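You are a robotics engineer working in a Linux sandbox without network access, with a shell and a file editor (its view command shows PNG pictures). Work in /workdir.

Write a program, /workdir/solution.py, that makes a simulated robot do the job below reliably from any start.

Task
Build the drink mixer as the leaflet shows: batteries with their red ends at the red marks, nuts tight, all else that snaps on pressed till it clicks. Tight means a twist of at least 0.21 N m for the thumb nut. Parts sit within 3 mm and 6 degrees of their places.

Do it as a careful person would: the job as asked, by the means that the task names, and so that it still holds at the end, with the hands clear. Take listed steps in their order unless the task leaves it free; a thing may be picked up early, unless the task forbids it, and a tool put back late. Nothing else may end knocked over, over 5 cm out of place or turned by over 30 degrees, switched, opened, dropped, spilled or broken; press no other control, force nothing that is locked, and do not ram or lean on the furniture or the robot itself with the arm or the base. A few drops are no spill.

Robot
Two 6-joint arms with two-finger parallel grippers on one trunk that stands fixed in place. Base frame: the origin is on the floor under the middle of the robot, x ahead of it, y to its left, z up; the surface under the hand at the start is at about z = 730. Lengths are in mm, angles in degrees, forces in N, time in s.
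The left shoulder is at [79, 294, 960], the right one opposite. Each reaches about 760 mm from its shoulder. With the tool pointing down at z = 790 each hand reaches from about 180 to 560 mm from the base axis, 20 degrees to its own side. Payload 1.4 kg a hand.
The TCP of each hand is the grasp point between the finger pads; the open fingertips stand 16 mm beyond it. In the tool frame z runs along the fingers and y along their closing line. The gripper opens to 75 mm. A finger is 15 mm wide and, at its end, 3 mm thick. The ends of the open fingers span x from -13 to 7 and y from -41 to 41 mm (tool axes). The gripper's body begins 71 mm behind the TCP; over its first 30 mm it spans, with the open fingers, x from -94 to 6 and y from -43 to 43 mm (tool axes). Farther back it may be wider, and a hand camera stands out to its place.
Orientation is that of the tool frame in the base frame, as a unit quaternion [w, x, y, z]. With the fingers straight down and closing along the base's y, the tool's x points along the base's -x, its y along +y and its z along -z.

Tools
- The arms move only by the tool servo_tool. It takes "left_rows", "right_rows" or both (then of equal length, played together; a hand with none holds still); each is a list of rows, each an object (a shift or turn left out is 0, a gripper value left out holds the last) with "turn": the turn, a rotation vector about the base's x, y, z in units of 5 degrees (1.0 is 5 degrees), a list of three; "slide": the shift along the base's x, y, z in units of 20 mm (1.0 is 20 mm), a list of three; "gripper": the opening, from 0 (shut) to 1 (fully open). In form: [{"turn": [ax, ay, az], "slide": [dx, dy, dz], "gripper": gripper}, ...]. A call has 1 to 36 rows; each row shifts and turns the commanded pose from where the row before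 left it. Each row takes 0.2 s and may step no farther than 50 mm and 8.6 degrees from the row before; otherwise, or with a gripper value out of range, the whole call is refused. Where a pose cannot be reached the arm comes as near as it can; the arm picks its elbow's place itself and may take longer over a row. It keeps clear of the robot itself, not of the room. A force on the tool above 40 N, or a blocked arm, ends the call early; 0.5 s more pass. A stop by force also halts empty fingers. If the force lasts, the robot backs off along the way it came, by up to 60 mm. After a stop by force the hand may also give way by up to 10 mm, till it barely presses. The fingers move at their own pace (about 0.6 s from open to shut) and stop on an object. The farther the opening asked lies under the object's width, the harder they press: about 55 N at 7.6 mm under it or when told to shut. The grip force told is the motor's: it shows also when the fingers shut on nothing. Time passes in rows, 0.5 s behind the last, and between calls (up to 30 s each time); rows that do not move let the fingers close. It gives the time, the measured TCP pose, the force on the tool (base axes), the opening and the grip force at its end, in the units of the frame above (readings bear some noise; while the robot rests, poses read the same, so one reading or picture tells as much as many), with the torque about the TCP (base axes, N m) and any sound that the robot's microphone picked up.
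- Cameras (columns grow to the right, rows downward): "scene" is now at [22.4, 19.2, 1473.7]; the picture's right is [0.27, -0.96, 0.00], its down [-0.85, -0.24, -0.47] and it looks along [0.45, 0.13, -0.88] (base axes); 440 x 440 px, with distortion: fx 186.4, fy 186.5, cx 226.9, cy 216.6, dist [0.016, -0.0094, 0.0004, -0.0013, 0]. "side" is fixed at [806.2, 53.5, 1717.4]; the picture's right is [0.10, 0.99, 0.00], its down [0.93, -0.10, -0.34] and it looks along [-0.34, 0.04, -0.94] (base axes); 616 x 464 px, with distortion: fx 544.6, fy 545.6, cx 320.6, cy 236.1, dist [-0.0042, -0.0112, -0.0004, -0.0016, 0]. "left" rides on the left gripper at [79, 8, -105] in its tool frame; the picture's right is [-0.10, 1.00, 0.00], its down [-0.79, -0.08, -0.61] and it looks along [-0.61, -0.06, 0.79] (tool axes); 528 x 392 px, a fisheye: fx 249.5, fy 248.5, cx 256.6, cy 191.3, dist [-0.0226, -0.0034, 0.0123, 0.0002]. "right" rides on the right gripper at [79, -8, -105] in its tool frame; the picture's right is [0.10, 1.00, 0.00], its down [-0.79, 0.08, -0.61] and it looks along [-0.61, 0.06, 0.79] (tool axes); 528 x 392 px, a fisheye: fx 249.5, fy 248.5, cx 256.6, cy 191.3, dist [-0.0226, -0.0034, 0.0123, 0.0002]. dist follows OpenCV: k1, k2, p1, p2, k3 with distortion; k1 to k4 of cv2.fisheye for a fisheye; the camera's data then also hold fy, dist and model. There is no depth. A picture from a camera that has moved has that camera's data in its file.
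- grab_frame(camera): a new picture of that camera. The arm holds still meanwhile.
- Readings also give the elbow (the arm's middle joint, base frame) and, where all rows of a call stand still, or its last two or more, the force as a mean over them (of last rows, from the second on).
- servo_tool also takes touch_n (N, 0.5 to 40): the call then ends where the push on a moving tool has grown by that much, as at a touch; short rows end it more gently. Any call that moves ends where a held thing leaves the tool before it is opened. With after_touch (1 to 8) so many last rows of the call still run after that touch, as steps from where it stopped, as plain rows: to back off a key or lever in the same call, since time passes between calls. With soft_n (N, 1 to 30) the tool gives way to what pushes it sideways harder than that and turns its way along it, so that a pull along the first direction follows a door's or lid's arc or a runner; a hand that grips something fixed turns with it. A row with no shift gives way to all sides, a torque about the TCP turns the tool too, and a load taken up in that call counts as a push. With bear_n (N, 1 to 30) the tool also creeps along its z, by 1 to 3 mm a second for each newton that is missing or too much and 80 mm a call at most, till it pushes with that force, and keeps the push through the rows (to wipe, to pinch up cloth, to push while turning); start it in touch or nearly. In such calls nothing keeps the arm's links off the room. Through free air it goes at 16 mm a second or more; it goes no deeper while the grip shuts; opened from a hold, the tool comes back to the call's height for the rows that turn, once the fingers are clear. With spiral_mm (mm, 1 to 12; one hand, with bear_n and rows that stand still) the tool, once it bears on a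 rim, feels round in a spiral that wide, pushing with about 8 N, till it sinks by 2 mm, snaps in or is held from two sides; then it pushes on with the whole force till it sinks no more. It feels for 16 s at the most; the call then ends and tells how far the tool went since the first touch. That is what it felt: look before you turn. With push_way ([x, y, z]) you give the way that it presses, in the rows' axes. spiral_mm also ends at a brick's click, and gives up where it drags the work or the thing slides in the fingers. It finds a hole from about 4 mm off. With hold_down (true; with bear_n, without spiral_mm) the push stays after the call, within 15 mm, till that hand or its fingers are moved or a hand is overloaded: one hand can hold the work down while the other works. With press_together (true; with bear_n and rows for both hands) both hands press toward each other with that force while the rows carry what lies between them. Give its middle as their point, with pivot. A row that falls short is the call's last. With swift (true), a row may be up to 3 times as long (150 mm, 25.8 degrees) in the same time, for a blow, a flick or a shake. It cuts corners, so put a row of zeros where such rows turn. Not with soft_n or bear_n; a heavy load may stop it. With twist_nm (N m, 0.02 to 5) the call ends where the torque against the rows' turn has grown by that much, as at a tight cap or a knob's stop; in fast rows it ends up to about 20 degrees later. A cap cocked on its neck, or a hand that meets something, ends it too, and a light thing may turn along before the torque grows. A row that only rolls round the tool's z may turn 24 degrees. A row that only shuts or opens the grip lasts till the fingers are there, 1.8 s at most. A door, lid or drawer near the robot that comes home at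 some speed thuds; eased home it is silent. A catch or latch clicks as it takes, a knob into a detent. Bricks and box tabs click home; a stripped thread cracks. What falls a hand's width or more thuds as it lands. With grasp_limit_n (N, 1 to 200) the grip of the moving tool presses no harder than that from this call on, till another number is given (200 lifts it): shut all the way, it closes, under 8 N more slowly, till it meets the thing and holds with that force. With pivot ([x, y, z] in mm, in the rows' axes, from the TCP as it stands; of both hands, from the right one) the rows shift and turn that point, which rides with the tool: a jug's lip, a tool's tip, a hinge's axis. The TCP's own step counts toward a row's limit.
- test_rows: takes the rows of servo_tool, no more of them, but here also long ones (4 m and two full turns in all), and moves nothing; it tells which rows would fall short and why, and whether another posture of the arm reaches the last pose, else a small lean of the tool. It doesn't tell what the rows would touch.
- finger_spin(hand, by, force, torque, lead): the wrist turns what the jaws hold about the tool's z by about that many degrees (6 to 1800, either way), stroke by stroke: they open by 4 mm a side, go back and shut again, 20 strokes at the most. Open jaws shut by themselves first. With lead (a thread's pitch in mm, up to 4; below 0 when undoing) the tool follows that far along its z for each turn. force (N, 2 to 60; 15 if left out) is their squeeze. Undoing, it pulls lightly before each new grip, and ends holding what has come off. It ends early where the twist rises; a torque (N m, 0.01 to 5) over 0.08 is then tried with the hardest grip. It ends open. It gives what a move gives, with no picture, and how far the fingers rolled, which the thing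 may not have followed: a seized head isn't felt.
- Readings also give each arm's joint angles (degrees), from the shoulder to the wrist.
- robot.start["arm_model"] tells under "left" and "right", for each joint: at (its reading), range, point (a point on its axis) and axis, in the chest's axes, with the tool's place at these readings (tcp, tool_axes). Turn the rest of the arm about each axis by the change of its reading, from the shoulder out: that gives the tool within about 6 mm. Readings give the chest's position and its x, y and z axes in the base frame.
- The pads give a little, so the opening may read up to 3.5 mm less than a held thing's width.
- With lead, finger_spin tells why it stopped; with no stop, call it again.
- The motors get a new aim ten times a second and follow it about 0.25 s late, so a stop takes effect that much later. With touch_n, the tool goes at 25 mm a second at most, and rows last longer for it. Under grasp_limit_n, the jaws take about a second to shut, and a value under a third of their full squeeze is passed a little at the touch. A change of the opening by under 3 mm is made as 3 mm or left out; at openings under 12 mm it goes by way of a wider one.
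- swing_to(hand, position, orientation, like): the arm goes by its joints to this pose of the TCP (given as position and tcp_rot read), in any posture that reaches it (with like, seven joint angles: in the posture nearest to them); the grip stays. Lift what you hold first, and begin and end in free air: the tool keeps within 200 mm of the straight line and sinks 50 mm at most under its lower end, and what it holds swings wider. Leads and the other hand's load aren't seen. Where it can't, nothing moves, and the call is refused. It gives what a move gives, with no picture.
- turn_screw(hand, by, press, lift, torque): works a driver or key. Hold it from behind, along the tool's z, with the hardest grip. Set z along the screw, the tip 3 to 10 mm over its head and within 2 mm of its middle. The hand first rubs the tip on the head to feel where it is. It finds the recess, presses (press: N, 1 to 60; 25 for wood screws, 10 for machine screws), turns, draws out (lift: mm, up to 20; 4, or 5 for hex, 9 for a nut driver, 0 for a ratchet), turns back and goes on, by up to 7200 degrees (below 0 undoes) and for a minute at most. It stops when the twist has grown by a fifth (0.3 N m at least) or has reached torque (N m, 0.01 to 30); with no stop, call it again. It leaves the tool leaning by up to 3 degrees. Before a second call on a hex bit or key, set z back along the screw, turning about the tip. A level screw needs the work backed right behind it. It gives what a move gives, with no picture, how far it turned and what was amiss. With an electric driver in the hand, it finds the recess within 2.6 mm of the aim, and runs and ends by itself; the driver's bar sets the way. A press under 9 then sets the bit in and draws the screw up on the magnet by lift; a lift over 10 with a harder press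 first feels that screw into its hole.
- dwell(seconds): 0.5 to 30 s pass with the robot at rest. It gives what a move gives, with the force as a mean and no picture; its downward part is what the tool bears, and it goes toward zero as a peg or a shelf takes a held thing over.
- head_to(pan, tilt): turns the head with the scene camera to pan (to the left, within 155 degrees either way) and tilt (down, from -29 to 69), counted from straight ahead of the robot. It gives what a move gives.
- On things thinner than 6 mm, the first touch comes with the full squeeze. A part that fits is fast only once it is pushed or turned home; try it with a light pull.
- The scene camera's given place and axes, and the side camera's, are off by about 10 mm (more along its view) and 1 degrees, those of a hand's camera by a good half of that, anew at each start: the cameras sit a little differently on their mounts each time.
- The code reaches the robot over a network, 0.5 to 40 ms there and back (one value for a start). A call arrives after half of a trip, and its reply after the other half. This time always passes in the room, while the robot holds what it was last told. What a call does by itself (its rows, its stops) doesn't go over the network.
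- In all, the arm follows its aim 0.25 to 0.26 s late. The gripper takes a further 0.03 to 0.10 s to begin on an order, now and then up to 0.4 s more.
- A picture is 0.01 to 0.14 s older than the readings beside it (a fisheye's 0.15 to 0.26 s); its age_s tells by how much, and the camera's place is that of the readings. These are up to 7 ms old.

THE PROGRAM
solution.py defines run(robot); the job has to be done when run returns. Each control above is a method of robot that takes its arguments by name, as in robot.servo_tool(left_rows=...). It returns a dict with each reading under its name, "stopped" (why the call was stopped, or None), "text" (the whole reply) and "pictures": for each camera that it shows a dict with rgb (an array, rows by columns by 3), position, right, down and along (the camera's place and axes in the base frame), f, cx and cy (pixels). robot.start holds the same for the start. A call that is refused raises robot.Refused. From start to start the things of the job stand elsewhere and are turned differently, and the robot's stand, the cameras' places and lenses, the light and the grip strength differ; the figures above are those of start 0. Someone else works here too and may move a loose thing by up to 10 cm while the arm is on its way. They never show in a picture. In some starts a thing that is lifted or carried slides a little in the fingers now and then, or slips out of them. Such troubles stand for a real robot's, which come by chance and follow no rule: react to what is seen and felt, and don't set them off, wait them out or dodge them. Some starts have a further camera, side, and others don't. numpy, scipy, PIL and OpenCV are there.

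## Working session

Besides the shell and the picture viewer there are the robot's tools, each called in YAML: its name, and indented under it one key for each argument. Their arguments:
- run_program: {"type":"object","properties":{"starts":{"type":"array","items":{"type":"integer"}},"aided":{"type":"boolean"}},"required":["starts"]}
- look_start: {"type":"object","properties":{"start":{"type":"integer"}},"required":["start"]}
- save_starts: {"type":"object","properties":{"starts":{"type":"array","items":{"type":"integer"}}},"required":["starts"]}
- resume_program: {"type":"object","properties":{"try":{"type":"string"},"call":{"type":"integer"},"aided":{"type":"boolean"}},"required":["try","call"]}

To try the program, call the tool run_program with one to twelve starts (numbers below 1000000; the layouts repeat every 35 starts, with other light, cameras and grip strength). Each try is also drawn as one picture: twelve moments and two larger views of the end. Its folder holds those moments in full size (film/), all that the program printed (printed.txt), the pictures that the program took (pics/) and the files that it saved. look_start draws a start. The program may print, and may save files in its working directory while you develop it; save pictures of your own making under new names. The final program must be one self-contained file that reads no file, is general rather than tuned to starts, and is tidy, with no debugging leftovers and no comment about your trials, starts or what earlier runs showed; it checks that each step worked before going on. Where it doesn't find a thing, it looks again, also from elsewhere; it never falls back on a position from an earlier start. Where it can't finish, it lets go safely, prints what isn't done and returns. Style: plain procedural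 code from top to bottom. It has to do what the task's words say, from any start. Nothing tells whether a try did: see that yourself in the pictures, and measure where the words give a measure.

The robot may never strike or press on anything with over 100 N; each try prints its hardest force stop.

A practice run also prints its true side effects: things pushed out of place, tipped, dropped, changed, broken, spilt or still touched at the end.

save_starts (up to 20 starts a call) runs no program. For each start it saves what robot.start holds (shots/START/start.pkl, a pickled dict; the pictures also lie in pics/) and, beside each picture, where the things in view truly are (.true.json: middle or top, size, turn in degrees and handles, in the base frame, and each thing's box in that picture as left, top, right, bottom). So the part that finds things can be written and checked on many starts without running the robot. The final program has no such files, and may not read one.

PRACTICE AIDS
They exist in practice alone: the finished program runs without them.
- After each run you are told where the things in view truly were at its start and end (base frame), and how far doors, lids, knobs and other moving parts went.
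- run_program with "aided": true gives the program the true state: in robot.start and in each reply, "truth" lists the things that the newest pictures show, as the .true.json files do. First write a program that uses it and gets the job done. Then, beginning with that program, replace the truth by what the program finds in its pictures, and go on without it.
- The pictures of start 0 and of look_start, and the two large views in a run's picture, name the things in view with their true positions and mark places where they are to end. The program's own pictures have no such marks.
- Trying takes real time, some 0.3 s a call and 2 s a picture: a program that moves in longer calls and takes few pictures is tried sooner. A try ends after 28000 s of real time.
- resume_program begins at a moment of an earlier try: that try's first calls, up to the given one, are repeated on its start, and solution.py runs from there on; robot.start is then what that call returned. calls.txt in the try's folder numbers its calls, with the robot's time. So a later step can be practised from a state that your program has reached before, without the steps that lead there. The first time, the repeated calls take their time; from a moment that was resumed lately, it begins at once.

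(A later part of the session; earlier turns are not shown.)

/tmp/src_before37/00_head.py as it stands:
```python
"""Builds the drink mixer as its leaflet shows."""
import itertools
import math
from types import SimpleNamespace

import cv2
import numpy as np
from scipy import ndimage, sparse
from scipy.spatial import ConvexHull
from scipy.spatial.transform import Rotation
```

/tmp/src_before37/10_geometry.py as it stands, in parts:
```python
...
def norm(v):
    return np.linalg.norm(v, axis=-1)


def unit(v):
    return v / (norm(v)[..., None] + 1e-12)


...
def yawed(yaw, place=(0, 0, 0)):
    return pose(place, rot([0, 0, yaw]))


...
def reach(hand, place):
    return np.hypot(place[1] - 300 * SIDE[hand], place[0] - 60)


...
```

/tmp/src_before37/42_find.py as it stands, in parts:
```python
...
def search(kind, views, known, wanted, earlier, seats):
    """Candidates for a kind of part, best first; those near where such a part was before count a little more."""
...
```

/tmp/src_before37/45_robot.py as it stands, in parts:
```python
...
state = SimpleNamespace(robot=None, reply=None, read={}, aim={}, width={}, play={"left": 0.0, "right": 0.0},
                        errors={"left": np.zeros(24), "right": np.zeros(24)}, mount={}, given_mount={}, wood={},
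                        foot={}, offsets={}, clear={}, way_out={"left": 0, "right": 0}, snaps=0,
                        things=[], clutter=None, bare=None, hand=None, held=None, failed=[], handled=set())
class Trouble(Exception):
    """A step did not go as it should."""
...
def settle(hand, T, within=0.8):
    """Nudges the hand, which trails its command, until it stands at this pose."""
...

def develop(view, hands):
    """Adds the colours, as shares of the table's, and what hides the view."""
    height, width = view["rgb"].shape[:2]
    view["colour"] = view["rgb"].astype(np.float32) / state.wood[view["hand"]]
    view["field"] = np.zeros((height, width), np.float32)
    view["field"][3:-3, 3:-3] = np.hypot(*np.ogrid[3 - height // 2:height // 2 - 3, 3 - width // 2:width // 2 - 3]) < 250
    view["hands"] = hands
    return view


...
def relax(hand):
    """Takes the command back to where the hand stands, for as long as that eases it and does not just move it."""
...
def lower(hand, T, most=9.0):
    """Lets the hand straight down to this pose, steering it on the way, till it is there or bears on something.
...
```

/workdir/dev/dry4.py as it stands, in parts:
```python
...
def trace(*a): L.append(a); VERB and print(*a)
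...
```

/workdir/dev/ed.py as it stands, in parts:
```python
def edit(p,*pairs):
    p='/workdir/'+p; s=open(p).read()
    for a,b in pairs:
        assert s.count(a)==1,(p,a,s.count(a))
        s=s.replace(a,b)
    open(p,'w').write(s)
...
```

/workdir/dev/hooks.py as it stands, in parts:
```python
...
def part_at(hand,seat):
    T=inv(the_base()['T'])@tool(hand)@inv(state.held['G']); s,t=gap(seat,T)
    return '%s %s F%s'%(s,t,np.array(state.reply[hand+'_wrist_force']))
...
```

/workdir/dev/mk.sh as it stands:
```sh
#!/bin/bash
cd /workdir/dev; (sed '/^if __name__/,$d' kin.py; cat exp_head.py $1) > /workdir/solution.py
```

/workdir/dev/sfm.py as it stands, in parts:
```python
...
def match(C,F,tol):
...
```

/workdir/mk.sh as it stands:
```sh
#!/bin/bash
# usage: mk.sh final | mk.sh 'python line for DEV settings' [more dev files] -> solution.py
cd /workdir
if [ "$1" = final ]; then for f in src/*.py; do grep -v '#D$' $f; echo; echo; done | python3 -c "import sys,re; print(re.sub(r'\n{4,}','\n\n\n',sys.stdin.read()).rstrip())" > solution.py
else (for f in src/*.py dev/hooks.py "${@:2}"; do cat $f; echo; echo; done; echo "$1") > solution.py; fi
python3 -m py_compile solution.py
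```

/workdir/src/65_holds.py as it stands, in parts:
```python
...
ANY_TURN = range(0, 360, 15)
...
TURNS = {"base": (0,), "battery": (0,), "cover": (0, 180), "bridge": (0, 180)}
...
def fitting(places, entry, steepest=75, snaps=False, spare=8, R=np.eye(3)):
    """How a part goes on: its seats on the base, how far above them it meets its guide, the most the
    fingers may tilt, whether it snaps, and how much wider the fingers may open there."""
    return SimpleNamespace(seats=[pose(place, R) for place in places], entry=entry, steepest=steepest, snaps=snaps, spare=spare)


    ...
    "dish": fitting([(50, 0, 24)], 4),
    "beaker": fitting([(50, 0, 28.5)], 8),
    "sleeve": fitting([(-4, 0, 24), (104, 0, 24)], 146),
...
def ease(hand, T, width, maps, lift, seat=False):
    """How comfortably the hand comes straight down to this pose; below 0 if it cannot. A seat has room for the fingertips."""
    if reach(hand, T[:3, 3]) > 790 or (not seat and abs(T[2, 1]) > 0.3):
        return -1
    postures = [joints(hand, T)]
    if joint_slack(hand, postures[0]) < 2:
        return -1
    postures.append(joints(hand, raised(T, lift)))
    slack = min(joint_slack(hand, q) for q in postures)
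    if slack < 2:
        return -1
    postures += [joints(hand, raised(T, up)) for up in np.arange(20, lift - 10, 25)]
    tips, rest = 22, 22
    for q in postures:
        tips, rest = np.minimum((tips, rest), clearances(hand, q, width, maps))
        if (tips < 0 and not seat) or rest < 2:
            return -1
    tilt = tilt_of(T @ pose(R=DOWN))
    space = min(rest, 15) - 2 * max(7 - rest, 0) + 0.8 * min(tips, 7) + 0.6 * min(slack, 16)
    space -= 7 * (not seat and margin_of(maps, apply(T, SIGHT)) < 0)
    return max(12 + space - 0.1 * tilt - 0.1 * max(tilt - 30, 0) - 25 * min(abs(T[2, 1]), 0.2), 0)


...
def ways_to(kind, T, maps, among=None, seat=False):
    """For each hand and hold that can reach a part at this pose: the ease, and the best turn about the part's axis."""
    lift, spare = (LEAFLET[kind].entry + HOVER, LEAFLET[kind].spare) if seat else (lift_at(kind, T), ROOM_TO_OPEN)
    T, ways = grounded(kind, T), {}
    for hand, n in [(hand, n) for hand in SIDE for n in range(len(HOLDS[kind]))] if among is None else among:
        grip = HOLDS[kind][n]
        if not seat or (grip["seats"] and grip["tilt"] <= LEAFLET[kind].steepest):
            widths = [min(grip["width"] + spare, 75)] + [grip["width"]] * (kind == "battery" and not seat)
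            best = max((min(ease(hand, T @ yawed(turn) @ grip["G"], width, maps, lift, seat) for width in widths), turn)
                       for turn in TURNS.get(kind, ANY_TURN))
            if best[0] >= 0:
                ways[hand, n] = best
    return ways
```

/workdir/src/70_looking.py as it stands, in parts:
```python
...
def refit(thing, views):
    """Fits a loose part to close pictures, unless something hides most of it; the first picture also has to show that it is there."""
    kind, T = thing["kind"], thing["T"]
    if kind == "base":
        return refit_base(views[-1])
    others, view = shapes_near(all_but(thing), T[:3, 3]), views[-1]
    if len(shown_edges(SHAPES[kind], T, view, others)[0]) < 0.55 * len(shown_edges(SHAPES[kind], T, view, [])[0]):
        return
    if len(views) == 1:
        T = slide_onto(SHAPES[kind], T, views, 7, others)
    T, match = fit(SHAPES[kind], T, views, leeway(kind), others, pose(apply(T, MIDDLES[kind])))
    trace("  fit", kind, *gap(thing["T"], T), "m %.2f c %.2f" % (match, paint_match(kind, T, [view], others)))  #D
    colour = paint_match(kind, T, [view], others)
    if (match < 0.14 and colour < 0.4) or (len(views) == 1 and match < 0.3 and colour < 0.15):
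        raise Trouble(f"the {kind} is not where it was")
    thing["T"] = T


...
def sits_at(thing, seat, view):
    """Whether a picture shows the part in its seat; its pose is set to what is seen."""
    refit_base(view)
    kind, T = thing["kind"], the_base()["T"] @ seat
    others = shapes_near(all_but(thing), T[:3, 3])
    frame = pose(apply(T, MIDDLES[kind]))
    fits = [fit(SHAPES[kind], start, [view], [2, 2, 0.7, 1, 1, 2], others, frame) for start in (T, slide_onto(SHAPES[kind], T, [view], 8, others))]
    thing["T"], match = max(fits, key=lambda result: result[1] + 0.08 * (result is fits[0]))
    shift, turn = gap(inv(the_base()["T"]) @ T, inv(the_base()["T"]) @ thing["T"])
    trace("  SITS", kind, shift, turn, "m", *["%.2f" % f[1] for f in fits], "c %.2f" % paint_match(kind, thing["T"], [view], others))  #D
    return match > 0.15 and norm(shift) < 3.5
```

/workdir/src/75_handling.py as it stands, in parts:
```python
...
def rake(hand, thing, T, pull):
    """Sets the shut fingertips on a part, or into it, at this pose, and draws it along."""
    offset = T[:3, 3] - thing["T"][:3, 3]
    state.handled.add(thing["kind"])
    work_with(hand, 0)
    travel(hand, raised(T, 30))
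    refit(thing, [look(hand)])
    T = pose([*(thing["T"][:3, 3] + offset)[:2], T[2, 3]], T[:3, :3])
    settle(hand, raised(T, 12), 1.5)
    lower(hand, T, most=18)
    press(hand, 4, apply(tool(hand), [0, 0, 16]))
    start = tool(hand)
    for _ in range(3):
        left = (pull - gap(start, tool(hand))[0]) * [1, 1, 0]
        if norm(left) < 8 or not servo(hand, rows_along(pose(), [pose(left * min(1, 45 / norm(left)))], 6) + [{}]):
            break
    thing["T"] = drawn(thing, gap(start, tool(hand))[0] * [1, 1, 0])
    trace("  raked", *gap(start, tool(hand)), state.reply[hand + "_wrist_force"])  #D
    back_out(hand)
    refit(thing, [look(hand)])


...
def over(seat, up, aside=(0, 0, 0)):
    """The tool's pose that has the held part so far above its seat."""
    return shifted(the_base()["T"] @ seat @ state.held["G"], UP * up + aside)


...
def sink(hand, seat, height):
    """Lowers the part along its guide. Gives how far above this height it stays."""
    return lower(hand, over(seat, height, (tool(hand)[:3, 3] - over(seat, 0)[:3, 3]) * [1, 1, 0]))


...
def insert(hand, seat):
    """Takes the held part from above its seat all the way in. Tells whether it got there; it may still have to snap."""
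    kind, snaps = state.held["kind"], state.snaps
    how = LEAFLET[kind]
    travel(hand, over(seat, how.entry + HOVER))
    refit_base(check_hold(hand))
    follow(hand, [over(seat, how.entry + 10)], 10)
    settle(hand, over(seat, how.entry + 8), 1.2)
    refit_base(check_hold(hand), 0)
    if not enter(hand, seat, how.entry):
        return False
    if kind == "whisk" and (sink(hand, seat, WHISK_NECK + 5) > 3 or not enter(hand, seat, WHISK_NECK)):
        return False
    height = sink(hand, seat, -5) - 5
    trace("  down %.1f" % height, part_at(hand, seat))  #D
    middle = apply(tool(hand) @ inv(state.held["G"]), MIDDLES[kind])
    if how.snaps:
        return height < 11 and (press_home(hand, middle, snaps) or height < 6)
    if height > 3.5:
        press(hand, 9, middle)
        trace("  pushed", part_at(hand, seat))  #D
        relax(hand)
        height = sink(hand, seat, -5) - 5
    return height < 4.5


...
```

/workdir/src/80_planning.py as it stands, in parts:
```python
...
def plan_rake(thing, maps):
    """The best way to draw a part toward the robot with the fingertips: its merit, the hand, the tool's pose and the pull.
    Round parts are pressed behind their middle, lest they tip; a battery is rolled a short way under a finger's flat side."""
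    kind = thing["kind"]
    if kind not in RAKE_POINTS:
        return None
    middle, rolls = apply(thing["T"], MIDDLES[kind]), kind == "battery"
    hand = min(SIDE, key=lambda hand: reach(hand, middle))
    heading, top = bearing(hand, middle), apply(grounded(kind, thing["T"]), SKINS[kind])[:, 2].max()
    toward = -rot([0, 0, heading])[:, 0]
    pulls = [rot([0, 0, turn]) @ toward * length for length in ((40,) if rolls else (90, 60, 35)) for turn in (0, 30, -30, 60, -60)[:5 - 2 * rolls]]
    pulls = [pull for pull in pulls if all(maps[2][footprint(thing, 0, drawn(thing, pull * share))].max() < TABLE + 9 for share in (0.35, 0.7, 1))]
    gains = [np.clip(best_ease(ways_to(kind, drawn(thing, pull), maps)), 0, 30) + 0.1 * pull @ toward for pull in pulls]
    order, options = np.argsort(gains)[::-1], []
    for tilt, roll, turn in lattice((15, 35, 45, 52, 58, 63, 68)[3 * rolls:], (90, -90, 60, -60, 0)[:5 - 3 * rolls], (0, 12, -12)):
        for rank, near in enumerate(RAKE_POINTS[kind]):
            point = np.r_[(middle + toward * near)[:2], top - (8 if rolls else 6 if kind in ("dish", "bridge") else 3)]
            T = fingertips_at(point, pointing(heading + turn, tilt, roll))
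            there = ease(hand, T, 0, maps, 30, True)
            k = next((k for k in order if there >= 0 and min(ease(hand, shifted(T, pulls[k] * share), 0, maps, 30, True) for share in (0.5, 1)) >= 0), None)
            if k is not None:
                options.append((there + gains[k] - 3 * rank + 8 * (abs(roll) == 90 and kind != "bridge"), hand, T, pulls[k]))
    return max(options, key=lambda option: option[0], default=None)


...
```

View /workdir/v/a.png

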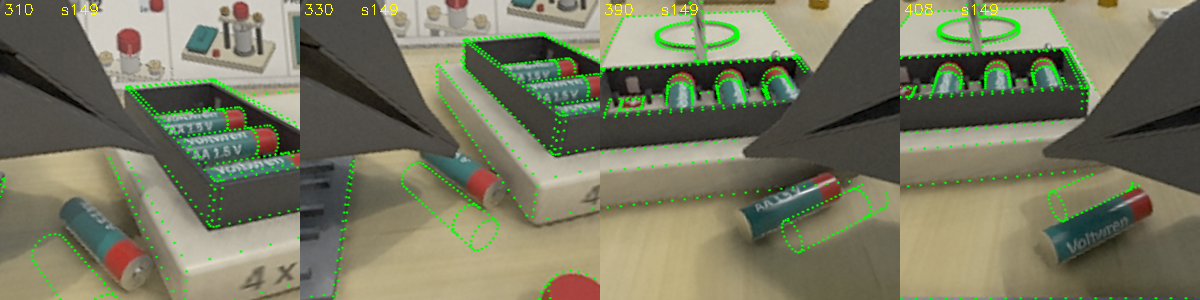

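```bash
cd /workdir && python3 - <<'E'
import glob,re,collections,numpy as np
D=collections.defaultdict(list)
for f in glob.glob('runs/03[567]*/trace.txt'):
    L=open(f).read().split('\n'); 
    for i,l in enumerate(L):
        if re.match(r'\d+ (JOB|MOVE) ',l):
            blk=[]
            for x in L[i+1:i+12]:
                if ' CK ' in x or 'TROUBLE' in x or 'in hand' in x: blk.append(x); break
                blk.append(x)
            fits=[re.search(r'fit (\w+) .* m (\S+) c (\S+)',x) for x in blk]; fits=[m for m in fits if m]
            if fits: D[fits[0][1],'in hand' in blk[-1]].append((float(fits[0][2]),float(fits[0][3])))
for k in sorted(D):
    a=np.array(D[k]); print(k,len(a),'m',np.percentile(a[:,0],[0,10,50]).round(2),'c',np.percentile(a[:,1],[0,10,50]).round(2), sorted(D[k],key=sum)[:3] if k[1] else D[k][:8])
E
```

```text
('battery', False) 4 m [0.05 0.06 0.14] c [-0.27 -0.19  0.  ] [(0.05, 0.0), (0.17, -0.27), (0.1, 0.0), (0.55, 1.03)]
('battery', True) 73 m [0.28 0.48 0.56] c [0.25 0.46 0.74] [(0.28, 0.26), (0.46, 0.25), (0.46, 0.46)]
('beaker', True) 18 m [0.48 0.53 0.61] c [0.   0.24 0.8 ] [(0.52, 0.0), (0.59, 0.04), (0.55, 0.32)]
('bridge', True) 12 m [0.63 0.65 0.72] c [0.58 0.62 0.9 ] [(0.75, 0.58), (0.8, 0.6), (0.63, 0.89)]
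('cap', True) 7 m [0.42 0.43 0.46] c [0.81 0.81 0.81] [(0.42, 0.81), (0.43, 0.81), (0.46, 0.81)]
('cover', False) 1 m [0.16 0.16 0.16] c [0.03 0.03 0.03] [(0.16, 0.03)]
('cover', True) 11 m [0.45 0.52 0.59] c [0.86 0.94 0.98] [(0.45, 0.97), (0.61, 0.86), (0.52, 0.98)]
('dish', True) 9 m [0.35 0.39 0.46] c [0.37 0.47 0.58] [(0.35, 0.37), (0.4, 0.53), (0.5, 0.49)]
('knob', True) 12 m [0.32 0.35 0.42] c [0.71 0.84 0.97] [(0.41, 0.71), (0.32, 0.97), (0.47, 0.82)]
('motor', True) 9 m [0.45 0.45 0.51] c [0.71 0.85 0.97] [(0.57, 0.71), (0.45, 0.97), (0.45, 0.97)]
('nut', False) 1 m [0.2 0.2 0.2] c [0.94 0.94 0.94] [(0.2, 0.94)]
('nut', True) 16 m [0.41 0.44 0.48] c [0.81 0.81 0.96] [(0.47, 0.81), (0.49, 0.81), (0.44, 0.88)]
('ring', True) 19 m [0.56 0.61 0.67] c [0.86 0.89 0.94] [(0.64, 0.87), (0.61, 0.91), (0.67, 0.86)]
('sleeve', True) 14 m [0.51 0.58 0.67] c [0.61 0.65 0.86] [(0.62, 0.61), (0.66, 0.64), (0.6, 0.79)]
('whisk', True) 12 m [0.34 0.41 0.54] c [0.23 0.47 0.76] [(0.43, 0.23), (0.34, 0.52), (0.65, 0.46)]
```

```bash
cd /workdir && python3 - <<'E'
exec(open('dev/ed.py').read())
edit('src/65_holds.py',("    if reach(hand, T[:3, 3]) > 790 or (not seat and abs(T[2, 1]) > 0.3):\n","    if reach(hand, T[:3, 3]) > 790:\n"),
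("""            best = max((min(ease(hand, T @ yawed(turn) @ grip["G"], width, maps, lift, seat) for width in widths), turn)
                       for turn in TURNS.get(kind, ANY_TURN))
""","""            level = [turn for turn in TURNS.get(kind, ANY_TURN) if abs((T @ yawed(turn) @ grip["G"])[2, 1]) < 0.3 or kind == "battery"]
            best = max(((min(ease(hand, T @ yawed(turn) @ grip["G"], width, maps, lift, seat) for width in widths), turn) for turn in level), default=[-1])
"""),
('"beaker": fitting([(50, 0, 28.5)], 8)','"beaker": fitting([(50, 0, 29)], 7.5)'))
edit('src/80_planning.py',("there = ease(hand, T, 0, maps, 30, True)","there = ease(hand, T, 0, maps, 30)"))
edit('src/75_handling.py',("    lower(hand, T, most=18)\n","    if lower(hand, T, most=18) > 13:\n        raise Trouble(\"the fingertips land too high\")\n"),
("if norm(left) < 8 or not servo","if left @ unit(pull) < 8 or not servo"),
("        height = sink(hand, seat, -5) - 5\n    return height < 4.5","        height = sink(hand, seat, -5) - 5\n    if kind == \"beaker\" and height < 4.5:\n        relax(hand)\n        settle(hand, over(seat, height + 2), 0.6)\n        trace(\"  centred\", part_at(hand, seat))  #D\n    return height < 4.5"))
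edit('src/70_looking.py',("(len(views) == 1 and match < 0.3 and colour < 0.15)","(len(views) == 1 and match + min(colour, 0.3) < 0.42)"),
("    return match > 0.15 and norm(shift) < 3.5","    play = 1.6 + 0.4 * sum(failed == kind for failed, _ in state.failed) if kind == \"beaker\" else 3.5\n    return match > 0.15 and norm(shift) < 3.5 and norm(shift[:2]) < play"))
edit('src/45_robot.py',("""    height, width = view["rgb"].shape[:2]
    view["colour"] = view["rgb"].astype(np.float32) / state.wood[view["hand"]]
    view["field"] = np.zeros((height, width), np.float32)
    view["field"][3:-3, 3:-3] = np.hypot(*np.ogrid[3 - height // 2:height // 2 - 3, 3 - width // 2:width // 2 - 3]) < 250
    view["hands"] = hands
    return view
""","""    view["colour"] = view["rgb"].astype(np.float32) / state.wood[view["hand"]]
    view["field"], view["hands"] = lens_field(*view["rgb"].shape[:2]), hands
    return view
"""),("def develop(view, hands):","""@functools.cache
def lens_field(height, width):
    field = np.zeros((height, width), np.float32)
    field[3:-3, 3:-3] = np.hypot(*np.ogrid[3 - height // 2:height // 2 - 3, 3 - width // 2:width // 2 - 3]) < 250
    return field


def develop(view, hands):"""))
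edit('src/00_head.py',("import itertools","import functools\nimport itertools"))
E
python3 --version; cat dev/dry4.py | head -60; cat dev/all.sh; ls /tmp/stock*.pkl | wc -l
```

```text
Python 3.13.15
exec(open('/workdir/dev/sc.py').read().split("if __name__=='__main__':\n    for s")[0])
def checkpoint_now(): pass
L=[]
def trace(*a): L.append(a); VERB and print(*a)
VERB=os.environ.get('V')
def put(h,T): state.read[h]=as_read(h,T)
def go(h,goal):
    held=state.held if h==state.hand else None
    load=held and apply(inv(held['G']),LOADS[held['kind']])
    if route(h,goal,room(held),state.width[h],load) is None: trace('NOWAY',held and held['kind'])
    put(h,goal)
def use(h):
    o=OTHER[h]
    if norm(gap(tool(o),mirrored(o,*PARK))[0])>30: go(o,mirrored(o,*PARK))
    state.hand=h
def pick(h,t,n,turn):
    use(h); g=HOLDS[t['kind']][n]; t['T']=t['T']@yawed(turn); state.width[h]=min(75,g['width']+14)
    go(h,raised(t['T']@g['G'],PICK_LIFT.get(t['kind'],45))); t.update(G=g['G'],grip=g); state.held=t; state.width[h]=g['width']
    if t['kind']=='sleeve' and abs(t['T'][2,3]-TABLE-8)<4: state.things.append({'kind':'peg','T':pose([*t['T'][:2,3],TABLE])})
def set_down(h,T): go(h,raised(T@state.held['G'],35)); state.held['T']=T; state.held=None
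def rake(h,t,T,pull): use(h); state.width[h]=0; go(h,raised(T,30)); t['T']=drawn(t,pull); put(h,raised(shifted(T,pull),30))
def drag_base(h,n):
    b=the_base(); pick(h,b,n,0); state.held=None; b['T']=b['goal']; put(h,raised(b['T']@b['G'],45))
def mount(h,t,seat,turn):
    go(h,over(seat@yawed(turn),LEAFLET[t['kind']].entry+HOVER)); t.update(seat=seat,T=the_base()['T']@seat); state.held=None
def tighten(nut):
    h,g,a,b=widest_stroke(nut); use(h); state.width[h]=37; go(h,raised(nut['T']@yawed(a)@g['G'],20)); nut['tight']=True
    if a-b<120: trace('STROKE',a-b)
def dry(s):
    load_survey(s); L.clear(); t0=time.time()
    if os.path.exists('/tmp/stock%d.pkl'%s): state.things,state.clutter,state.bare=pickle.load(open('/tmp/stock%d.pkl'%s,'rb'))
    for st in [(place_base,)]+[(fit_nuts,) if k=='nut' else (fit_next,k) for k in LEAFLET]:
        try:
            for i in range(16):
                if st[0](*st[1:]): break
            else: L.append(('LOOP',st[1:]))
        except Trouble as e: L.append(('TROUBLE',str(e)))
    o=[]
    for a in L:
        if a[0]=='BASE': o.append('B%d>%s'%(a[1][0],a[-1] and '%d,%d,%d'%(*a[-1][0],a[-1][1])))
        elif a[0]=='MOVE': o.append('m:'+a[1][:4]+(a[-1][-3:] if int(a[-1][-2:])<20 else ''))
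        elif a[0]=='RAKE': o.append('R:'+a[1][:4])
        elif a[0]=='JOB': int(a[-1][-2:])<27 and o.append('j:'+a[1][:4]+a[-1][-3:])
        else: o.append(str(a))
    print(s,'%ds'%(time.time()-t0),*o,flush=True)
if __name__=='__main__':
    for s in map(int,sys.argv[1:]): dry(s)
#!/bin/bash
# all.sh script starts... : runs a dev script over starts on both cores
s=$1; shift; printf '%s\n' "$@" | xargs -P2 -n1 python3 /workdir/dev/$s.py 2>&1 | sort -n
35
```

```bash
cd /workdir && sed -i 's/ < 0.3 or kind == "battery"\]/ < 0.3]/' src/65_holds.py && dev/all.sh dry4 0 4 9 13 16 19 27 28
```

```text
0 77s B610>430,3,70 m:nut m:nut m:moto m:whis m:batt m:batt m:knob R:brid m:brid
4 70s B580>440,-41,-89 m:moto m:ring m:batt m:brid m:batt m:knob R:dish R:cap m:cap
9 41s B479>False m:batt R:batt m:batt
13 74s B579>459,16,-91 m:cove m:batt m:whis m:batt m:beak R:batt R:batt R:batt m:batt m:brid R:ring m:moto
16 70s B603>423,-118,-86 m:batt m:ring m:brid m:batt m:knob m:beak R:dish m:dish m:moto
19 47s B532>472,98,67 m:ring m:batt m:brid m:cap
27 58s B535>495,174,-90 m:batt m:batt m:moto R:cap m:cap
28 54s B540>420,13,-91 m:cove m:cap m:batt m:batt m:knob m:whis
```

```bash
cd /workdir && ./mk.sh "DEV.most=9"; rm -rf runs/00* runs/01* runs/02[0-5]* runs/029* 2>/dev/null; du -sh runs
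```

```text
5.0G	runs
```

run_program:
  starts: [175,178,179,181,187,188,191,194,196]

```text
start 175: the program ran to its end; ended at 3347 s after 2424 calls; force stops 0; side effects: none; picture: runs/038_start175/film.png
truly, at the start (base frame, mm): mixer base middle [625.0, 100.0, 815.0], turned 92.0 degrees; drip dish middle [647.0, 399.0, 736.0], turned 178.0 degrees; steel beaker middle [649.0, 300.0, 775.0], turned -89.0 degrees; motor bridge middle [746.0, -123.0, 736.0], turned 83.0 degrees; post sleeve middle [525.0, -197.0, 795.0], turned -90.0 degrees; buffer ring middle [423.0, 442.0, 734.0], turned 5.0 degrees; post sleeve middle [575.0, -197.0, 795.0], turned -90.0 degrees; buffer ring middle [517.0, 232.0, 734.0], turned -134.0 degrees; whisk middle [494.0, 24.0, 786.0], turned 77.0 degrees; mixer battery middle [331.0, 343.0, 737.0], turned 65.0 degrees; mixer battery middle [537.0, 368.0, 737.0], turned -14.0 degrees; mixer battery middle [433.0, 182.0, 737.0], turned 76.0 degrees; mixer battery middle [405.0, 291.0, 737.0], turned 164.0 degrees; thumb nut middle [365.0, -61.0, 737.0], turned 114.0 degrees; thumb nut middle [393.0, -122.0, 737.0], turned 105.0 degrees; battery cover middle [530.0, 413.0, 740.0], turned -90.0 degrees
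truly, at the end (base frame, mm): mixer base middle [474.0, 0.0, 815.0], turned 86.0 degrees; drip dish middle [476.0, 51.0, 760.0], turned 153.0 degrees; steel beaker middle [475.0, 52.0, 804.0], turned 162.0 degrees; motor bridge middle [477.0, 50.0, 874.0], turned 86.0 degrees; post sleeve middle [474.0, -4.0, 811.0], turned -119.0 degrees; buffer ring middle [481.0, 104.0, 884.0], turned -166.0 degrees; post sleeve middle [481.0, 103.0, 811.0], turned -68.0 degrees; buffer ring middle [473.0, -4.0, 884.0], turned 128.0 degrees; whisk middle [477.0, 50.0, 836.0], turned -150.0 degrees; mixer battery middle [482.0, -87.0, 762.0], turned 87.0 degrees; mixer battery middle [510.0, -89.0, 761.0], turned 86.0 degrees; mixer battery middle [454.0, -85.0, 761.0], turned 86.0 degrees; mixer battery middle [426.0, -83.0, 761.0], turned 86.0 degrees; thumb nut middle [474.0, -4.0, 896.0], turned -2.0 degrees; thumb nut middle [482.0, 104.0, 896.0], turned -82.0 degrees; battery cover middle [468.0, -86.0, 778.0], turned -94.0 degrees
Trouble: the motor is not where it was
Trouble: the base is not where it was
Trouble: the hand is held back
Trouble: the hand is held back
The mixer is built.

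start 178: the program ran to its end; ended at 2443 s after 1719 calls; force stops 0; side effects: none; picture: runs/038_start178/film.png
truly, at the start (base frame, mm): mixer base middle [513.0, -65.0, 815.0], turned 94.0 degrees; drip dish middle [653.0, 219.0, 736.0], turned -21.0 degrees; steel beaker middle [561.0, 140.0, 775.0], turned -80.0 degrees; motor bridge middle [396.0, -259.0, 736.0], turned -180.0 degrees; post sleeve middle [425.0, -397.0, 795.0], turned -90.0 degrees; buffer ring middle [349.0, -100.0, 734.0], turned 13.0 degrees; post sleeve middle [475.0, -397.0, 795.0], turned -90.0 degrees; buffer ring middle [241.0, -142.0, 734.0], turned -98.0 degrees; whisk middle [188.0, -225.0, 786.0], turned -180.0 degrees; mixer battery middle [243.0, 86.0, 737.0], turned -114.0 degrees; mixer battery middle [348.0, 91.0, 737.0], turned -55.0 degrees; mixer battery middle [379.0, -15.0, 737.0], turned 175.0 degrees; mixer battery middle [548.0, 241.0, 737.0], turned 176.0 degrees; thumb nut middle [415.0, -325.0, 737.0], turned -72.0 degrees; thumb nut middle [499.0, -258.0, 737.0], turned 172.0 degrees; battery cover middle [427.0, 192.0, 740.0], turned -79.0 degrees
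truly, at the end (base frame, mm): mixer base middle [460.0, -66.0, 815.0], turned 94.0 degrees; drip dish middle [456.0, -18.0, 760.0], turned -87.0 degrees; steel beaker middle [456.0, -18.0, 804.0], turned -16.0 degrees; motor bridge middle [456.0, -16.0, 874.0], turned -86.0 degrees; post sleeve middle [460.0, -70.0, 811.0], turned -164.0 degrees; buffer ring middle [461.0, -70.0, 884.0], turned 31.0 degrees; post sleeve middle [452.0, 38.0, 811.0], turned -84.0 degrees; buffer ring middle [453.0, 37.0, 884.0], turned 103.0 degrees; whisk middle [456.0, -16.0, 836.0], turned -176.0 degrees; mixer battery middle [453.0, -153.0, 761.0], turned 95.0 degrees; mixer battery middle [425.0, -155.0, 762.0], turned 95.0 degrees; mixer battery middle [508.0, -149.0, 762.0], turned 95.0 degrees; mixer battery middle [481.0, -151.0, 761.0], turned 95.0 degrees; thumb nut middle [452.0, 37.0, 896.0], turned -119.0 degrees; thumb nut middle [460.0, -70.0, 896.0], turned -176.0 degrees; battery cover middle [467.0, -152.0, 778.0], turned 95.0 degrees
Trouble: the fingers missed the motor
The mixer is built.

start 179: the program ran to its end; ended at 2714 s after 2010 calls; force stops 0; side effects: none; picture: runs/038_start179/film.png
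truly, at the start (base frame, mm): mixer base middle [590.0, 28.0, 815.0], turned -90.0 degrees; drip dish middle [780.0, 316.0, 736.0], turned 46.0 degrees; steel beaker middle [675.0, 221.0, 775.0], turned -98.0 degrees; motor bridge middle [531.0, -163.0, 736.0], turned 10.0 degrees; post sleeve middle [525.0, -297.0, 795.0], turned -90.0 degrees; buffer ring middle [420.0, -28.0, 734.0], turned -178.0 degrees; post sleeve middle [575.0, -297.0, 795.0], turned -90.0 degrees; buffer ring middle [415.0, -279.0, 734.0], turned 11.0 degrees; whisk middle [347.0, -207.0, 786.0], turned 167.0 degrees; mixer battery middle [381.0, 133.0, 737.0], turned -47.0 degrees; mixer battery middle [382.0, 259.0, 737.0], turned 164.0 degrees; mixer battery middle [468.0, -44.0, 737.0], turned 83.0 degrees; mixer battery middle [476.0, 169.0, 739.0], turned -117.0 degrees; thumb nut middle [306.0, -90.0, 737.0], turned 177.0 degrees; thumb nut middle [631.0, -208.0, 737.0], turned 4.0 degrees; battery cover middle [567.0, 317.0, 740.0], turned 10.0 degrees
truly, at the end (base frame, mm): mixer base middle [467.0, -57.0, 815.0], turned -87.0 degrees; drip dish middle [469.0, -108.0, 760.0], turned 49.0 degrees; steel beaker middle [470.0, -109.0, 804.0], turned -48.0 degrees; motor bridge middle [470.0, -107.0, 874.0], turned 94.0 degrees; post sleeve middle [474.0, -161.0, 811.0], turned -56.0 degrees; buffer ring middle [466.0, -53.0, 884.0], turned -9.0 degrees; post sleeve middle [467.0, -53.0, 811.0], turned -53.0 degrees; buffer ring middle [473.0, -161.0, 884.0], turned -76.0 degrees; whisk middle [470.0, -108.0, 836.0], turned -99.0 degrees; mixer battery middle [448.0, 28.0, 761.0], turned -86.0 degrees; mixer battery middle [504.0, 31.0, 761.0], turned -87.0 degrees; mixer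 battery middle [420.0, 26.0, 761.0], turned -87.0 degrees; mixer battery middle [476.0, 29.0, 761.0], turned -87.0 degrees; thumb nut middle [473.0, -161.0, 896.0], turned 72.0 degrees; thumb nut middle [467.0, -53.0, 896.0], turned 20.0 degrees; battery cover middle [462.0, 29.0, 778.0], turned 94.0 degrees
Trouble: the base is not where it was
Trouble: the dish is not where it was
The mixer is built.

start 181: the program ran to its end; ended at 1446 s after 911 calls; force stops 0; side effects: none; picture: runs/038_start181/film.png
truly, at the start (base frame, mm): mixer base middle [555.0, -115.0, 815.0], turned -92.0 degrees; drip dish middle [621.0, 187.0, 736.0], turned -90.0 degrees; steel beaker middle [607.0, 75.0, 775.0], turned -32.0 degrees; motor bridge middle [477.0, -303.0, 736.0], turned 3.0 degrees; post sleeve middle [475.0, -447.0, 795.0], turned -90.0 degrees; buffer ring middle [442.0, -19.0, 734.0], turned 125.0 degrees; post sleeve middle [525.0, -447.0, 795.0], turned -90.0 degrees; buffer ring middle [428.0, -115.0, 734.0], turned 149.0 degrees; whisk middle [300.0, -211.0, 786.0], turned -71.0 degrees; mixer battery middle [272.0, 16.0, 737.0], turned 167.0 degrees; mixer battery middle [373.0, -81.0, 737.0], turned 106.0 degrees; mixer battery middle [709.0, 181.0, 737.0], turned -113.0 degrees; mixer battery middle [430.0, -208.0, 737.0], turned -104.0 degrees; thumb nut middle [284.0, -398.0, 737.0], turned 81.0 degrees; thumb nut middle [491.0, -364.0, 737.0], turned -97.0 degrees; battery cover middle [329.0, 161.0, 740.0], turned -94.0 degrees
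truly, at the end (base frame, mm): mixer base middle [478.0, -115.0, 815.0], turned -91.0 degrees; drip dish middle [621.0, 187.0, 736.0], turned -90.0 degrees; steel beaker middle [607.0, 75.0, 775.0], turned -32.0 degrees; motor bridge middle [477.0, -303.0, 736.0], turned 3.0 degrees; post sleeve middle [475.0, -447.0, 795.0], turned -90.0 degrees; buffer ring middle [275.0, 74.0, 734.0], turned -174.0 degrees; post sleeve middle [525.0, -447.0, 795.0], turned -90.0 degrees; buffer ring middle [315.0, -102.0, 734.0], turned 74.0 degrees; whisk middle [300.0, -211.0, 786.0], turned -71.0 degrees; mixer battery middle [465.0, -29.0, 761.0], turned -91.0 degrees; mixer battery middle [493.0, -29.0, 761.0], turned -91.0 degrees; mixer battery middle [709.0, 181.0, 737.0], turned -113.0 degrees; mixer battery middle [438.0, -28.0, 761.0], turned -91.0 degrees; thumb nut middle [284.0, -398.0, 737.0], turned 81.0 degrees; thumb nut middle [491.0, -364.0, 737.0], turned -97.0 degrees; battery cover middle [329.0, 161.0, 740.0], turned -94.0 degrees
Trouble: the base is not where it was
Trouble: the battery cannot be reached
Trouble: the battery cannot be reached
Trouble: the battery cannot be reached
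Trouble: the battery cannot be reached
Trouble: the battery cannot be reached
Trouble: the battery cannot be reached
Trouble: the battery cannot be reached
Trouble: the battery cannot be reached
Trouble: the battery cannot be reached
stopped for a look

start 187: the program ran to its end; ended at 2495 s after 1944 calls; force stops 0; side effects: mx beaker is still touched; picture: runs/038_start187/film.png
truly, at the start (base frame, mm): mixer base middle [501.0, 24.0, 815.0], turned -91.0 degrees; drip dish middle [553.0, 336.0, 736.0], turned 3.0 degrees; steel beaker middle [550.0, 208.0, 775.0], turned 86.0 degrees; motor bridge middle [254.0, -52.0, 736.0], turned 91.0 degrees; post sleeve middle [425.0, -297.0, 795.0], turned -90.0 degrees; buffer ring middle [340.0, 160.0, 734.0], turned -64.0 degrees; post sleeve middle [475.0, -297.0, 795.0], turned -90.0 degrees; buffer ring middle [383.0, -175.0, 734.0], turned 179.0 degrees; whisk middle [671.0, -278.0, 786.0], turned 53.0 degrees; mixer battery middle [386.0, 238.0, 741.0], turned 96.0 degrees; mixer battery middle [242.0, 189.0, 737.0], turned 79.0 degrees; mixer battery middle [659.0, 313.0, 737.0], turned 120.0 degrees; mixer battery middle [347.0, 87.0, 737.0], turned 175.0 degrees; thumb nut middle [289.0, -219.0, 737.0], turned -117.0 degrees; thumb nut middle [342.0, -197.0, 737.0], turned 82.0 degrees; battery cover middle [438.0, 341.0, 740.0], turned -77.0 degrees
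truly, at the end (base frame, mm): mixer base middle [450.0, -29.0, 815.0], turned -101.0 degrees; drip dish middle [440.0, -77.0, 761.0], turned -79.0 degrees; steel beaker middle [444.0, -73.0, 811.0], turned 12.0 degrees; motor bridge middle [254.0, -52.0, 736.0], turned 91.0 degrees; post sleeve middle [425.0, -297.0, 795.0], turned -90.0 degrees; buffer ring middle [340.0, 160.0, 734.0], turned -64.0 degrees; post sleeve middle [475.0, -297.0, 795.0], turned -90.0 degrees; buffer ring middle [383.0, -175.0, 734.0], turned 179.0 degrees; whisk middle [671.0, -278.0, 786.0], turned 53.0 degrees; mixer battery middle [480.0, 52.0, 761.0], turned -101.0 degrees; mixer battery middle [426.0, 63.0, 761.0], turned -101.0 degrees; mixer battery middle [453.0, 58.0, 761.0], turned -101.0 degrees; mixer battery middle [508.0, 47.0, 761.0], turned -101.0 degrees; thumb nut middle [289.0, -219.0, 737.0], turned -117.0 degrees; thumb nut middle [342.0, -197.0, 737.0], turned 82.0 degrees; battery cover middle [467.0, 55.0, 778.0], turned -101.0 degrees
Trouble: the battery cannot be reached
Trouble: the battery cannot be reached
Trouble: the battery cannot be reached
Trouble: the battery cannot be reached
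Trouble: the battery cannot be reached
Trouble: the battery cannot be reached
Trouble: the battery cannot be reached
Trouble: the battery cannot be reached
Trouble: the beaker does not go in
Trouble: the beaker does not go in
stopped for a look

start 188: the program ran to its end; ended at 2584 s after 1943 calls; force stops 0; side effects: none; picture: runs/038_start188/film.png
truly, at the start (base frame, mm): mixer base middle [583.0, 20.0, 815.0], turned -91.0 degrees; drip dish middle [603.0, 319.0, 736.0], turned 31.0 degrees; steel beaker middle [701.0, 233.0, 775.0], turned 171.0 degrees; motor bridge middle [492.0, -152.0, 736.0], turned 1.0 degrees; post sleeve middle [525.0, -297.0, 795.0], turned -90.0 degrees; buffer ring middle [718.0, 27.0, 734.0], turned -131.0 degrees; post sleeve middle [575.0, -297.0, 795.0], turned -90.0 degrees; buffer ring middle [358.0, -12.0, 734.0], turned -12.0 degrees; whisk middle [460.0, -64.0, 786.0], turned -171.0 degrees; mixer battery middle [419.0, 15.0, 737.0], turned -20.0 degrees; mixer battery middle [779.0, 267.0, 737.0], turned 129.0 degrees; mixer battery middle [374.0, 202.0, 737.0], turned 147.0 degrees; mixer battery middle [499.0, 356.0, 737.0], turned -167.0 degrees; thumb nut middle [333.0, -156.0, 737.0], turned -104.0 degrees; thumb nut middle [527.0, -218.0, 737.0], turned 66.0 degrees; battery cover middle [413.0, 106.0, 740.0], turned 86.0 degrees
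truly, at the end (base frame, mm): mixer base middle [468.0, 18.0, 815.0], turned -90.0 degrees; drip dish middle [469.0, -30.0, 760.0], turned 1.0 degrees; steel beaker middle [469.0, -28.0, 804.0], turned 20.0 degrees; motor bridge middle [469.0, -31.0, 874.0], turned 90.0 degrees; post sleeve middle [469.0, -85.0, 811.0], turned -166.0 degrees; buffer ring middle [468.0, 23.0, 884.0], turned -119.0 degrees; post sleeve middle [468.0, 23.0, 811.0], turned -89.0 degrees; buffer ring middle [469.0, -85.0, 884.0], turned 76.0 degrees; whisk middle [469.0, -31.0, 836.0], turned -142.0 degrees; mixer battery middle [481.0, 105.0, 762.0], turned -90.0 degrees; mixer battery middle [425.0, 104.0, 761.0], turned -90.0 degrees; mixer battery middle [509.0, 105.0, 761.0], turned -90.0 degrees; mixer battery middle [453.0, 104.0, 761.0], turned -90.0 degrees; thumb nut middle [468.0, 22.0, 896.0], turned -8.0 degrees; thumb nut middle [469.0, -86.0, 896.0], turned 86.0 degrees; battery cover middle [467.0, 104.0, 778.0], turned -90.0 degrees
Trouble: the battery is not where it was
The mixer is built.

start 191: the program ran to its end; ended at 2302 s after 1688 calls; force stops 0; side effects: none; picture: runs/038_start191/film.png
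truly, at the start (base frame, mm): mixer base middle [610.0, -74.0, 815.0], turned -85.0 degrees; drip dish middle [796.0, 192.0, 736.0], turned -20.0 degrees; steel beaker middle [657.0, 111.0, 775.0], turned -84.0 degrees; motor bridge middle [496.0, -270.0, 736.0], turned 1.0 degrees; post sleeve middle [525.0, -397.0, 795.0], turned -90.0 degrees; buffer ring middle [481.0, -165.0, 734.0], turned 119.0 degrees; post sleeve middle [575.0, -397.0, 795.0], turned -90.0 degrees; buffer ring middle [551.0, -352.0, 734.0], turned 22.0 degrees; whisk middle [331.0, -196.0, 786.0], turned -111.0 degrees; mixer battery middle [355.0, 61.0, 737.0], turned -64.0 degrees; mixer battery middle [416.0, 68.0, 737.0], turned 147.0 degrees; mixer battery middle [419.0, -20.0, 737.0], turned -168.0 degrees; mixer battery middle [381.0, 138.0, 737.0], turned -40.0 degrees; thumb nut middle [405.0, -337.0, 737.0], turned 99.0 degrees; thumb nut middle [480.0, -332.0, 737.0], turned -63.0 degrees; battery cover middle [538.0, 191.0, 740.0], turned -91.0 degrees
truly, at the end (base frame, mm): mixer base middle [435.0, -118.0, 815.0], turned -85.0 degrees; drip dish middle [438.0, -168.0, 760.0], turned -39.0 degrees; steel beaker middle [437.0, -166.0, 804.0], turned 161.0 degrees; motor bridge middle [439.0, -168.0, 874.0], turned 95.0 degrees; post sleeve middle [435.0, -115.0, 811.0], turned -56.0 degrees; buffer ring middle [444.0, -222.0, 884.0], turned -159.0 degrees; post sleeve middle [444.0, -222.0, 811.0], turned -54.0 degrees; buffer ring middle [434.0, -114.0, 884.0], turned -140.0 degrees; whisk middle [439.0, -168.0, 836.0], turned -16.0 degrees; mixer battery middle [469.0, -29.0, 762.0], turned -85.0 degrees; mixer battery middle [385.0, -36.0, 761.0], turned -85.0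 degrees; mixer battery middle [441.0, -32.0, 761.0], turned -85.0 degrees; thumb nut middle [434.0, -114.0, 896.0], turned -83.0 degrees; thumb nut middle [444.0, -222.0, 896.0], turned -156.0 degrees; battery cover middle [427.0, -33.0, 778.0], turned -85.0 degrees; speed knob middle [383.0, -97.0, 763.0], turned -175.0 degrees
The mixer is built.

start 194: the program ran to its end; ended at 1866 s after 1195 calls; force stops 0; side effects: none; picture: runs/038_start194/film.png
truly, at the start (base frame, mm): mixer base middle [536.0, 107.0, 815.0], turned 80.0 degrees; drip dish middle [697.0, 399.0, 736.0], turned -122.0 degrees; steel beaker middle [620.0, 308.0, 775.0], turned -82.0 degrees; motor bridge middle [641.0, -203.0, 736.0], turned 94.0 degrees; post sleeve middle [475.0, -197.0, 795.0], turned -90.0 degrees; buffer ring middle [387.0, 30.0, 734.0], turned 98.0 degrees; post sleeve middle [525.0, -197.0, 795.0], turned -90.0 degrees; buffer ring middle [387.0, 233.0, 734.0], turned 174.0 degrees; whisk middle [429.0, -190.0, 786.0], turned 174.0 degrees; mixer battery middle [430.0, 441.0, 737.0], turned -131.0 degrees; mixer battery middle [333.0, 180.0, 737.0], turned 40.0 degrees; mixer battery middle [501.0, 340.0, 741.0], turned -87.0 degrees; mixer battery middle [534.0, 313.0, 741.0], turned -91.0 degrees; thumb nut middle [448.0, -69.0, 737.0], turned 64.0 degrees; thumb nut middle [358.0, -92.0, 737.0], turned -60.0 degrees; battery cover middle [313.0, 393.0, 740.0], turned 101.0 degrees
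truly, at the end (base frame, mm): mixer base middle [483.0, 103.0, 815.0], turned 67.0 degrees; drip dish middle [503.0, 148.0, 760.0], turned -118.0 degrees; steel beaker middle [502.0, 148.0, 804.0], turned -46.0 degrees; motor bridge middle [641.0, -203.0, 736.0], turned 94.0 degrees; post sleeve middle [339.0, -235.0, 739.0], turned -4.0 degrees; buffer ring middle [305.0, 73.0, 734.0], turned -49.0 degrees; post sleeve middle [482.0, 100.0, 811.0], turned -143.0 degrees; buffer ring middle [387.0, 233.0, 734.0], turned 174.0 degrees; whisk middle [429.0, -190.0, 786.0], turned 174.0 degrees; mixer battery middle [410.0, 41.0, 761.0], turned 67.0 degrees; mixer battery middle [435.0, 30.0, 762.0], turned 67.0 degrees; mixer battery middle [461.0, 19.0, 761.0], turned 66.0 degrees; mixer battery middle [487.0, 8.0, 761.0], turned 67.0 degrees; thumb nut middle [448.0, -69.0, 737.0], turned 64.0 degrees; thumb nut middle [358.0, -92.0, 737.0], turned -60.0 degrees; battery cover middle [448.0, 25.0, 778.0], turned 67.0 degrees
Trouble: the sleeve is not where it was
Trouble: the sleeve cannot be reached
Trouble: the sleeve cannot be reached
Trouble: the sleeve cannot be reached
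Trouble: the sleeve cannot be reached
Trouble: the sleeve cannot be reached
Trouble: the sleeve cannot be reached
Trouble: the sleeve cannot be reached
Trouble: the sleeve cannot be reached
Trouble: the sleeve cannot be reached
stopped for a look

start 196: the program ran to its end; ended at 2315 s after 1649 calls; force stops 0; side effects: none; picture: runs/038_start196/film.png
truly, at the start (base frame, mm): mixer base middle [490.0, 28.0, 815.0], turned -90.0 degrees; drip dish middle [538.0, 304.0, 736.0], turned -89.0 degrees; steel beaker middle [567.0, 209.0, 775.0], turned -83.0 degrees; motor bridge middle [555.0, -198.0, 736.0], turned -113.0 degrees; post sleeve middle [425.0, -297.0, 795.0], turned -90.0 degrees; buffer ring middle [282.0, 152.0, 734.0], turned 155.0 degrees; post sleeve middle [475.0, -297.0, 795.0], turned -90.0 degrees; buffer ring middle [430.0, -186.0, 734.0], turned 33.0 degrees; whisk middle [347.0, -326.0, 786.0], turned -73.0 degrees; mixer battery middle [344.0, -103.0, 737.0], turned -143.0 degrees; mixer battery middle [310.0, 92.0, 737.0], turned 91.0 degrees; mixer battery middle [346.0, 357.0, 737.0], turned 7.0 degrees; mixer battery middle [280.0, 219.0, 737.0], turned -55.0 degrees; thumb nut middle [183.0, -124.0, 737.0], turned -125.0 degrees; thumb nut middle [403.0, -135.0, 737.0], turned 12.0 degrees; battery cover middle [429.0, 288.0, 740.0], turned -92.0 degrees
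truly, at the end (base frame, mm): mixer base middle [490.0, 28.0, 815.0], turned -90.0 degrees; drip dish middle [489.0, -22.0, 760.0], turned -61.0 degrees; steel beaker middle [488.0, -20.0, 804.0], turned -176.0 degrees; motor bridge middle [490.0, -22.0, 874.0], turned -90.0 degrees; post sleeve middle [490.0, -77.0, 811.0], turned -170.0 degrees; buffer ring middle [489.0, 31.0, 884.0], turned -101.0 degrees; post sleeve middle [491.0, 32.0, 811.0], turned 4.0 degrees; buffer ring middle [489.0, -77.0, 884.0], turned 137.0 degrees; whisk middle [490.0, -23.0, 836.0], turned 31.0 degrees; mixer battery middle [476.0, 114.0, 761.0], turned -90.0 degrees; mixer battery middle [448.0, 114.0, 762.0], turned -90.0 degrees; mixer battery middle [532.0, 114.0, 761.0], turned -90.0 degrees; mixer battery middle [504.0, 114.0, 761.0], turned -90.0 degrees; thumb nut middle [490.0, 32.0, 896.0], turned -4.0 degrees; thumb nut middle [490.0, -76.0, 896.0], turned -149.0 degrees; battery cover middle [490.0, 114.0, 778.0], turned -90.0 degrees
Trouble: the bridge slipped out of the fingers
Trouble: the nut cannot be reached
The mixer is built.
```

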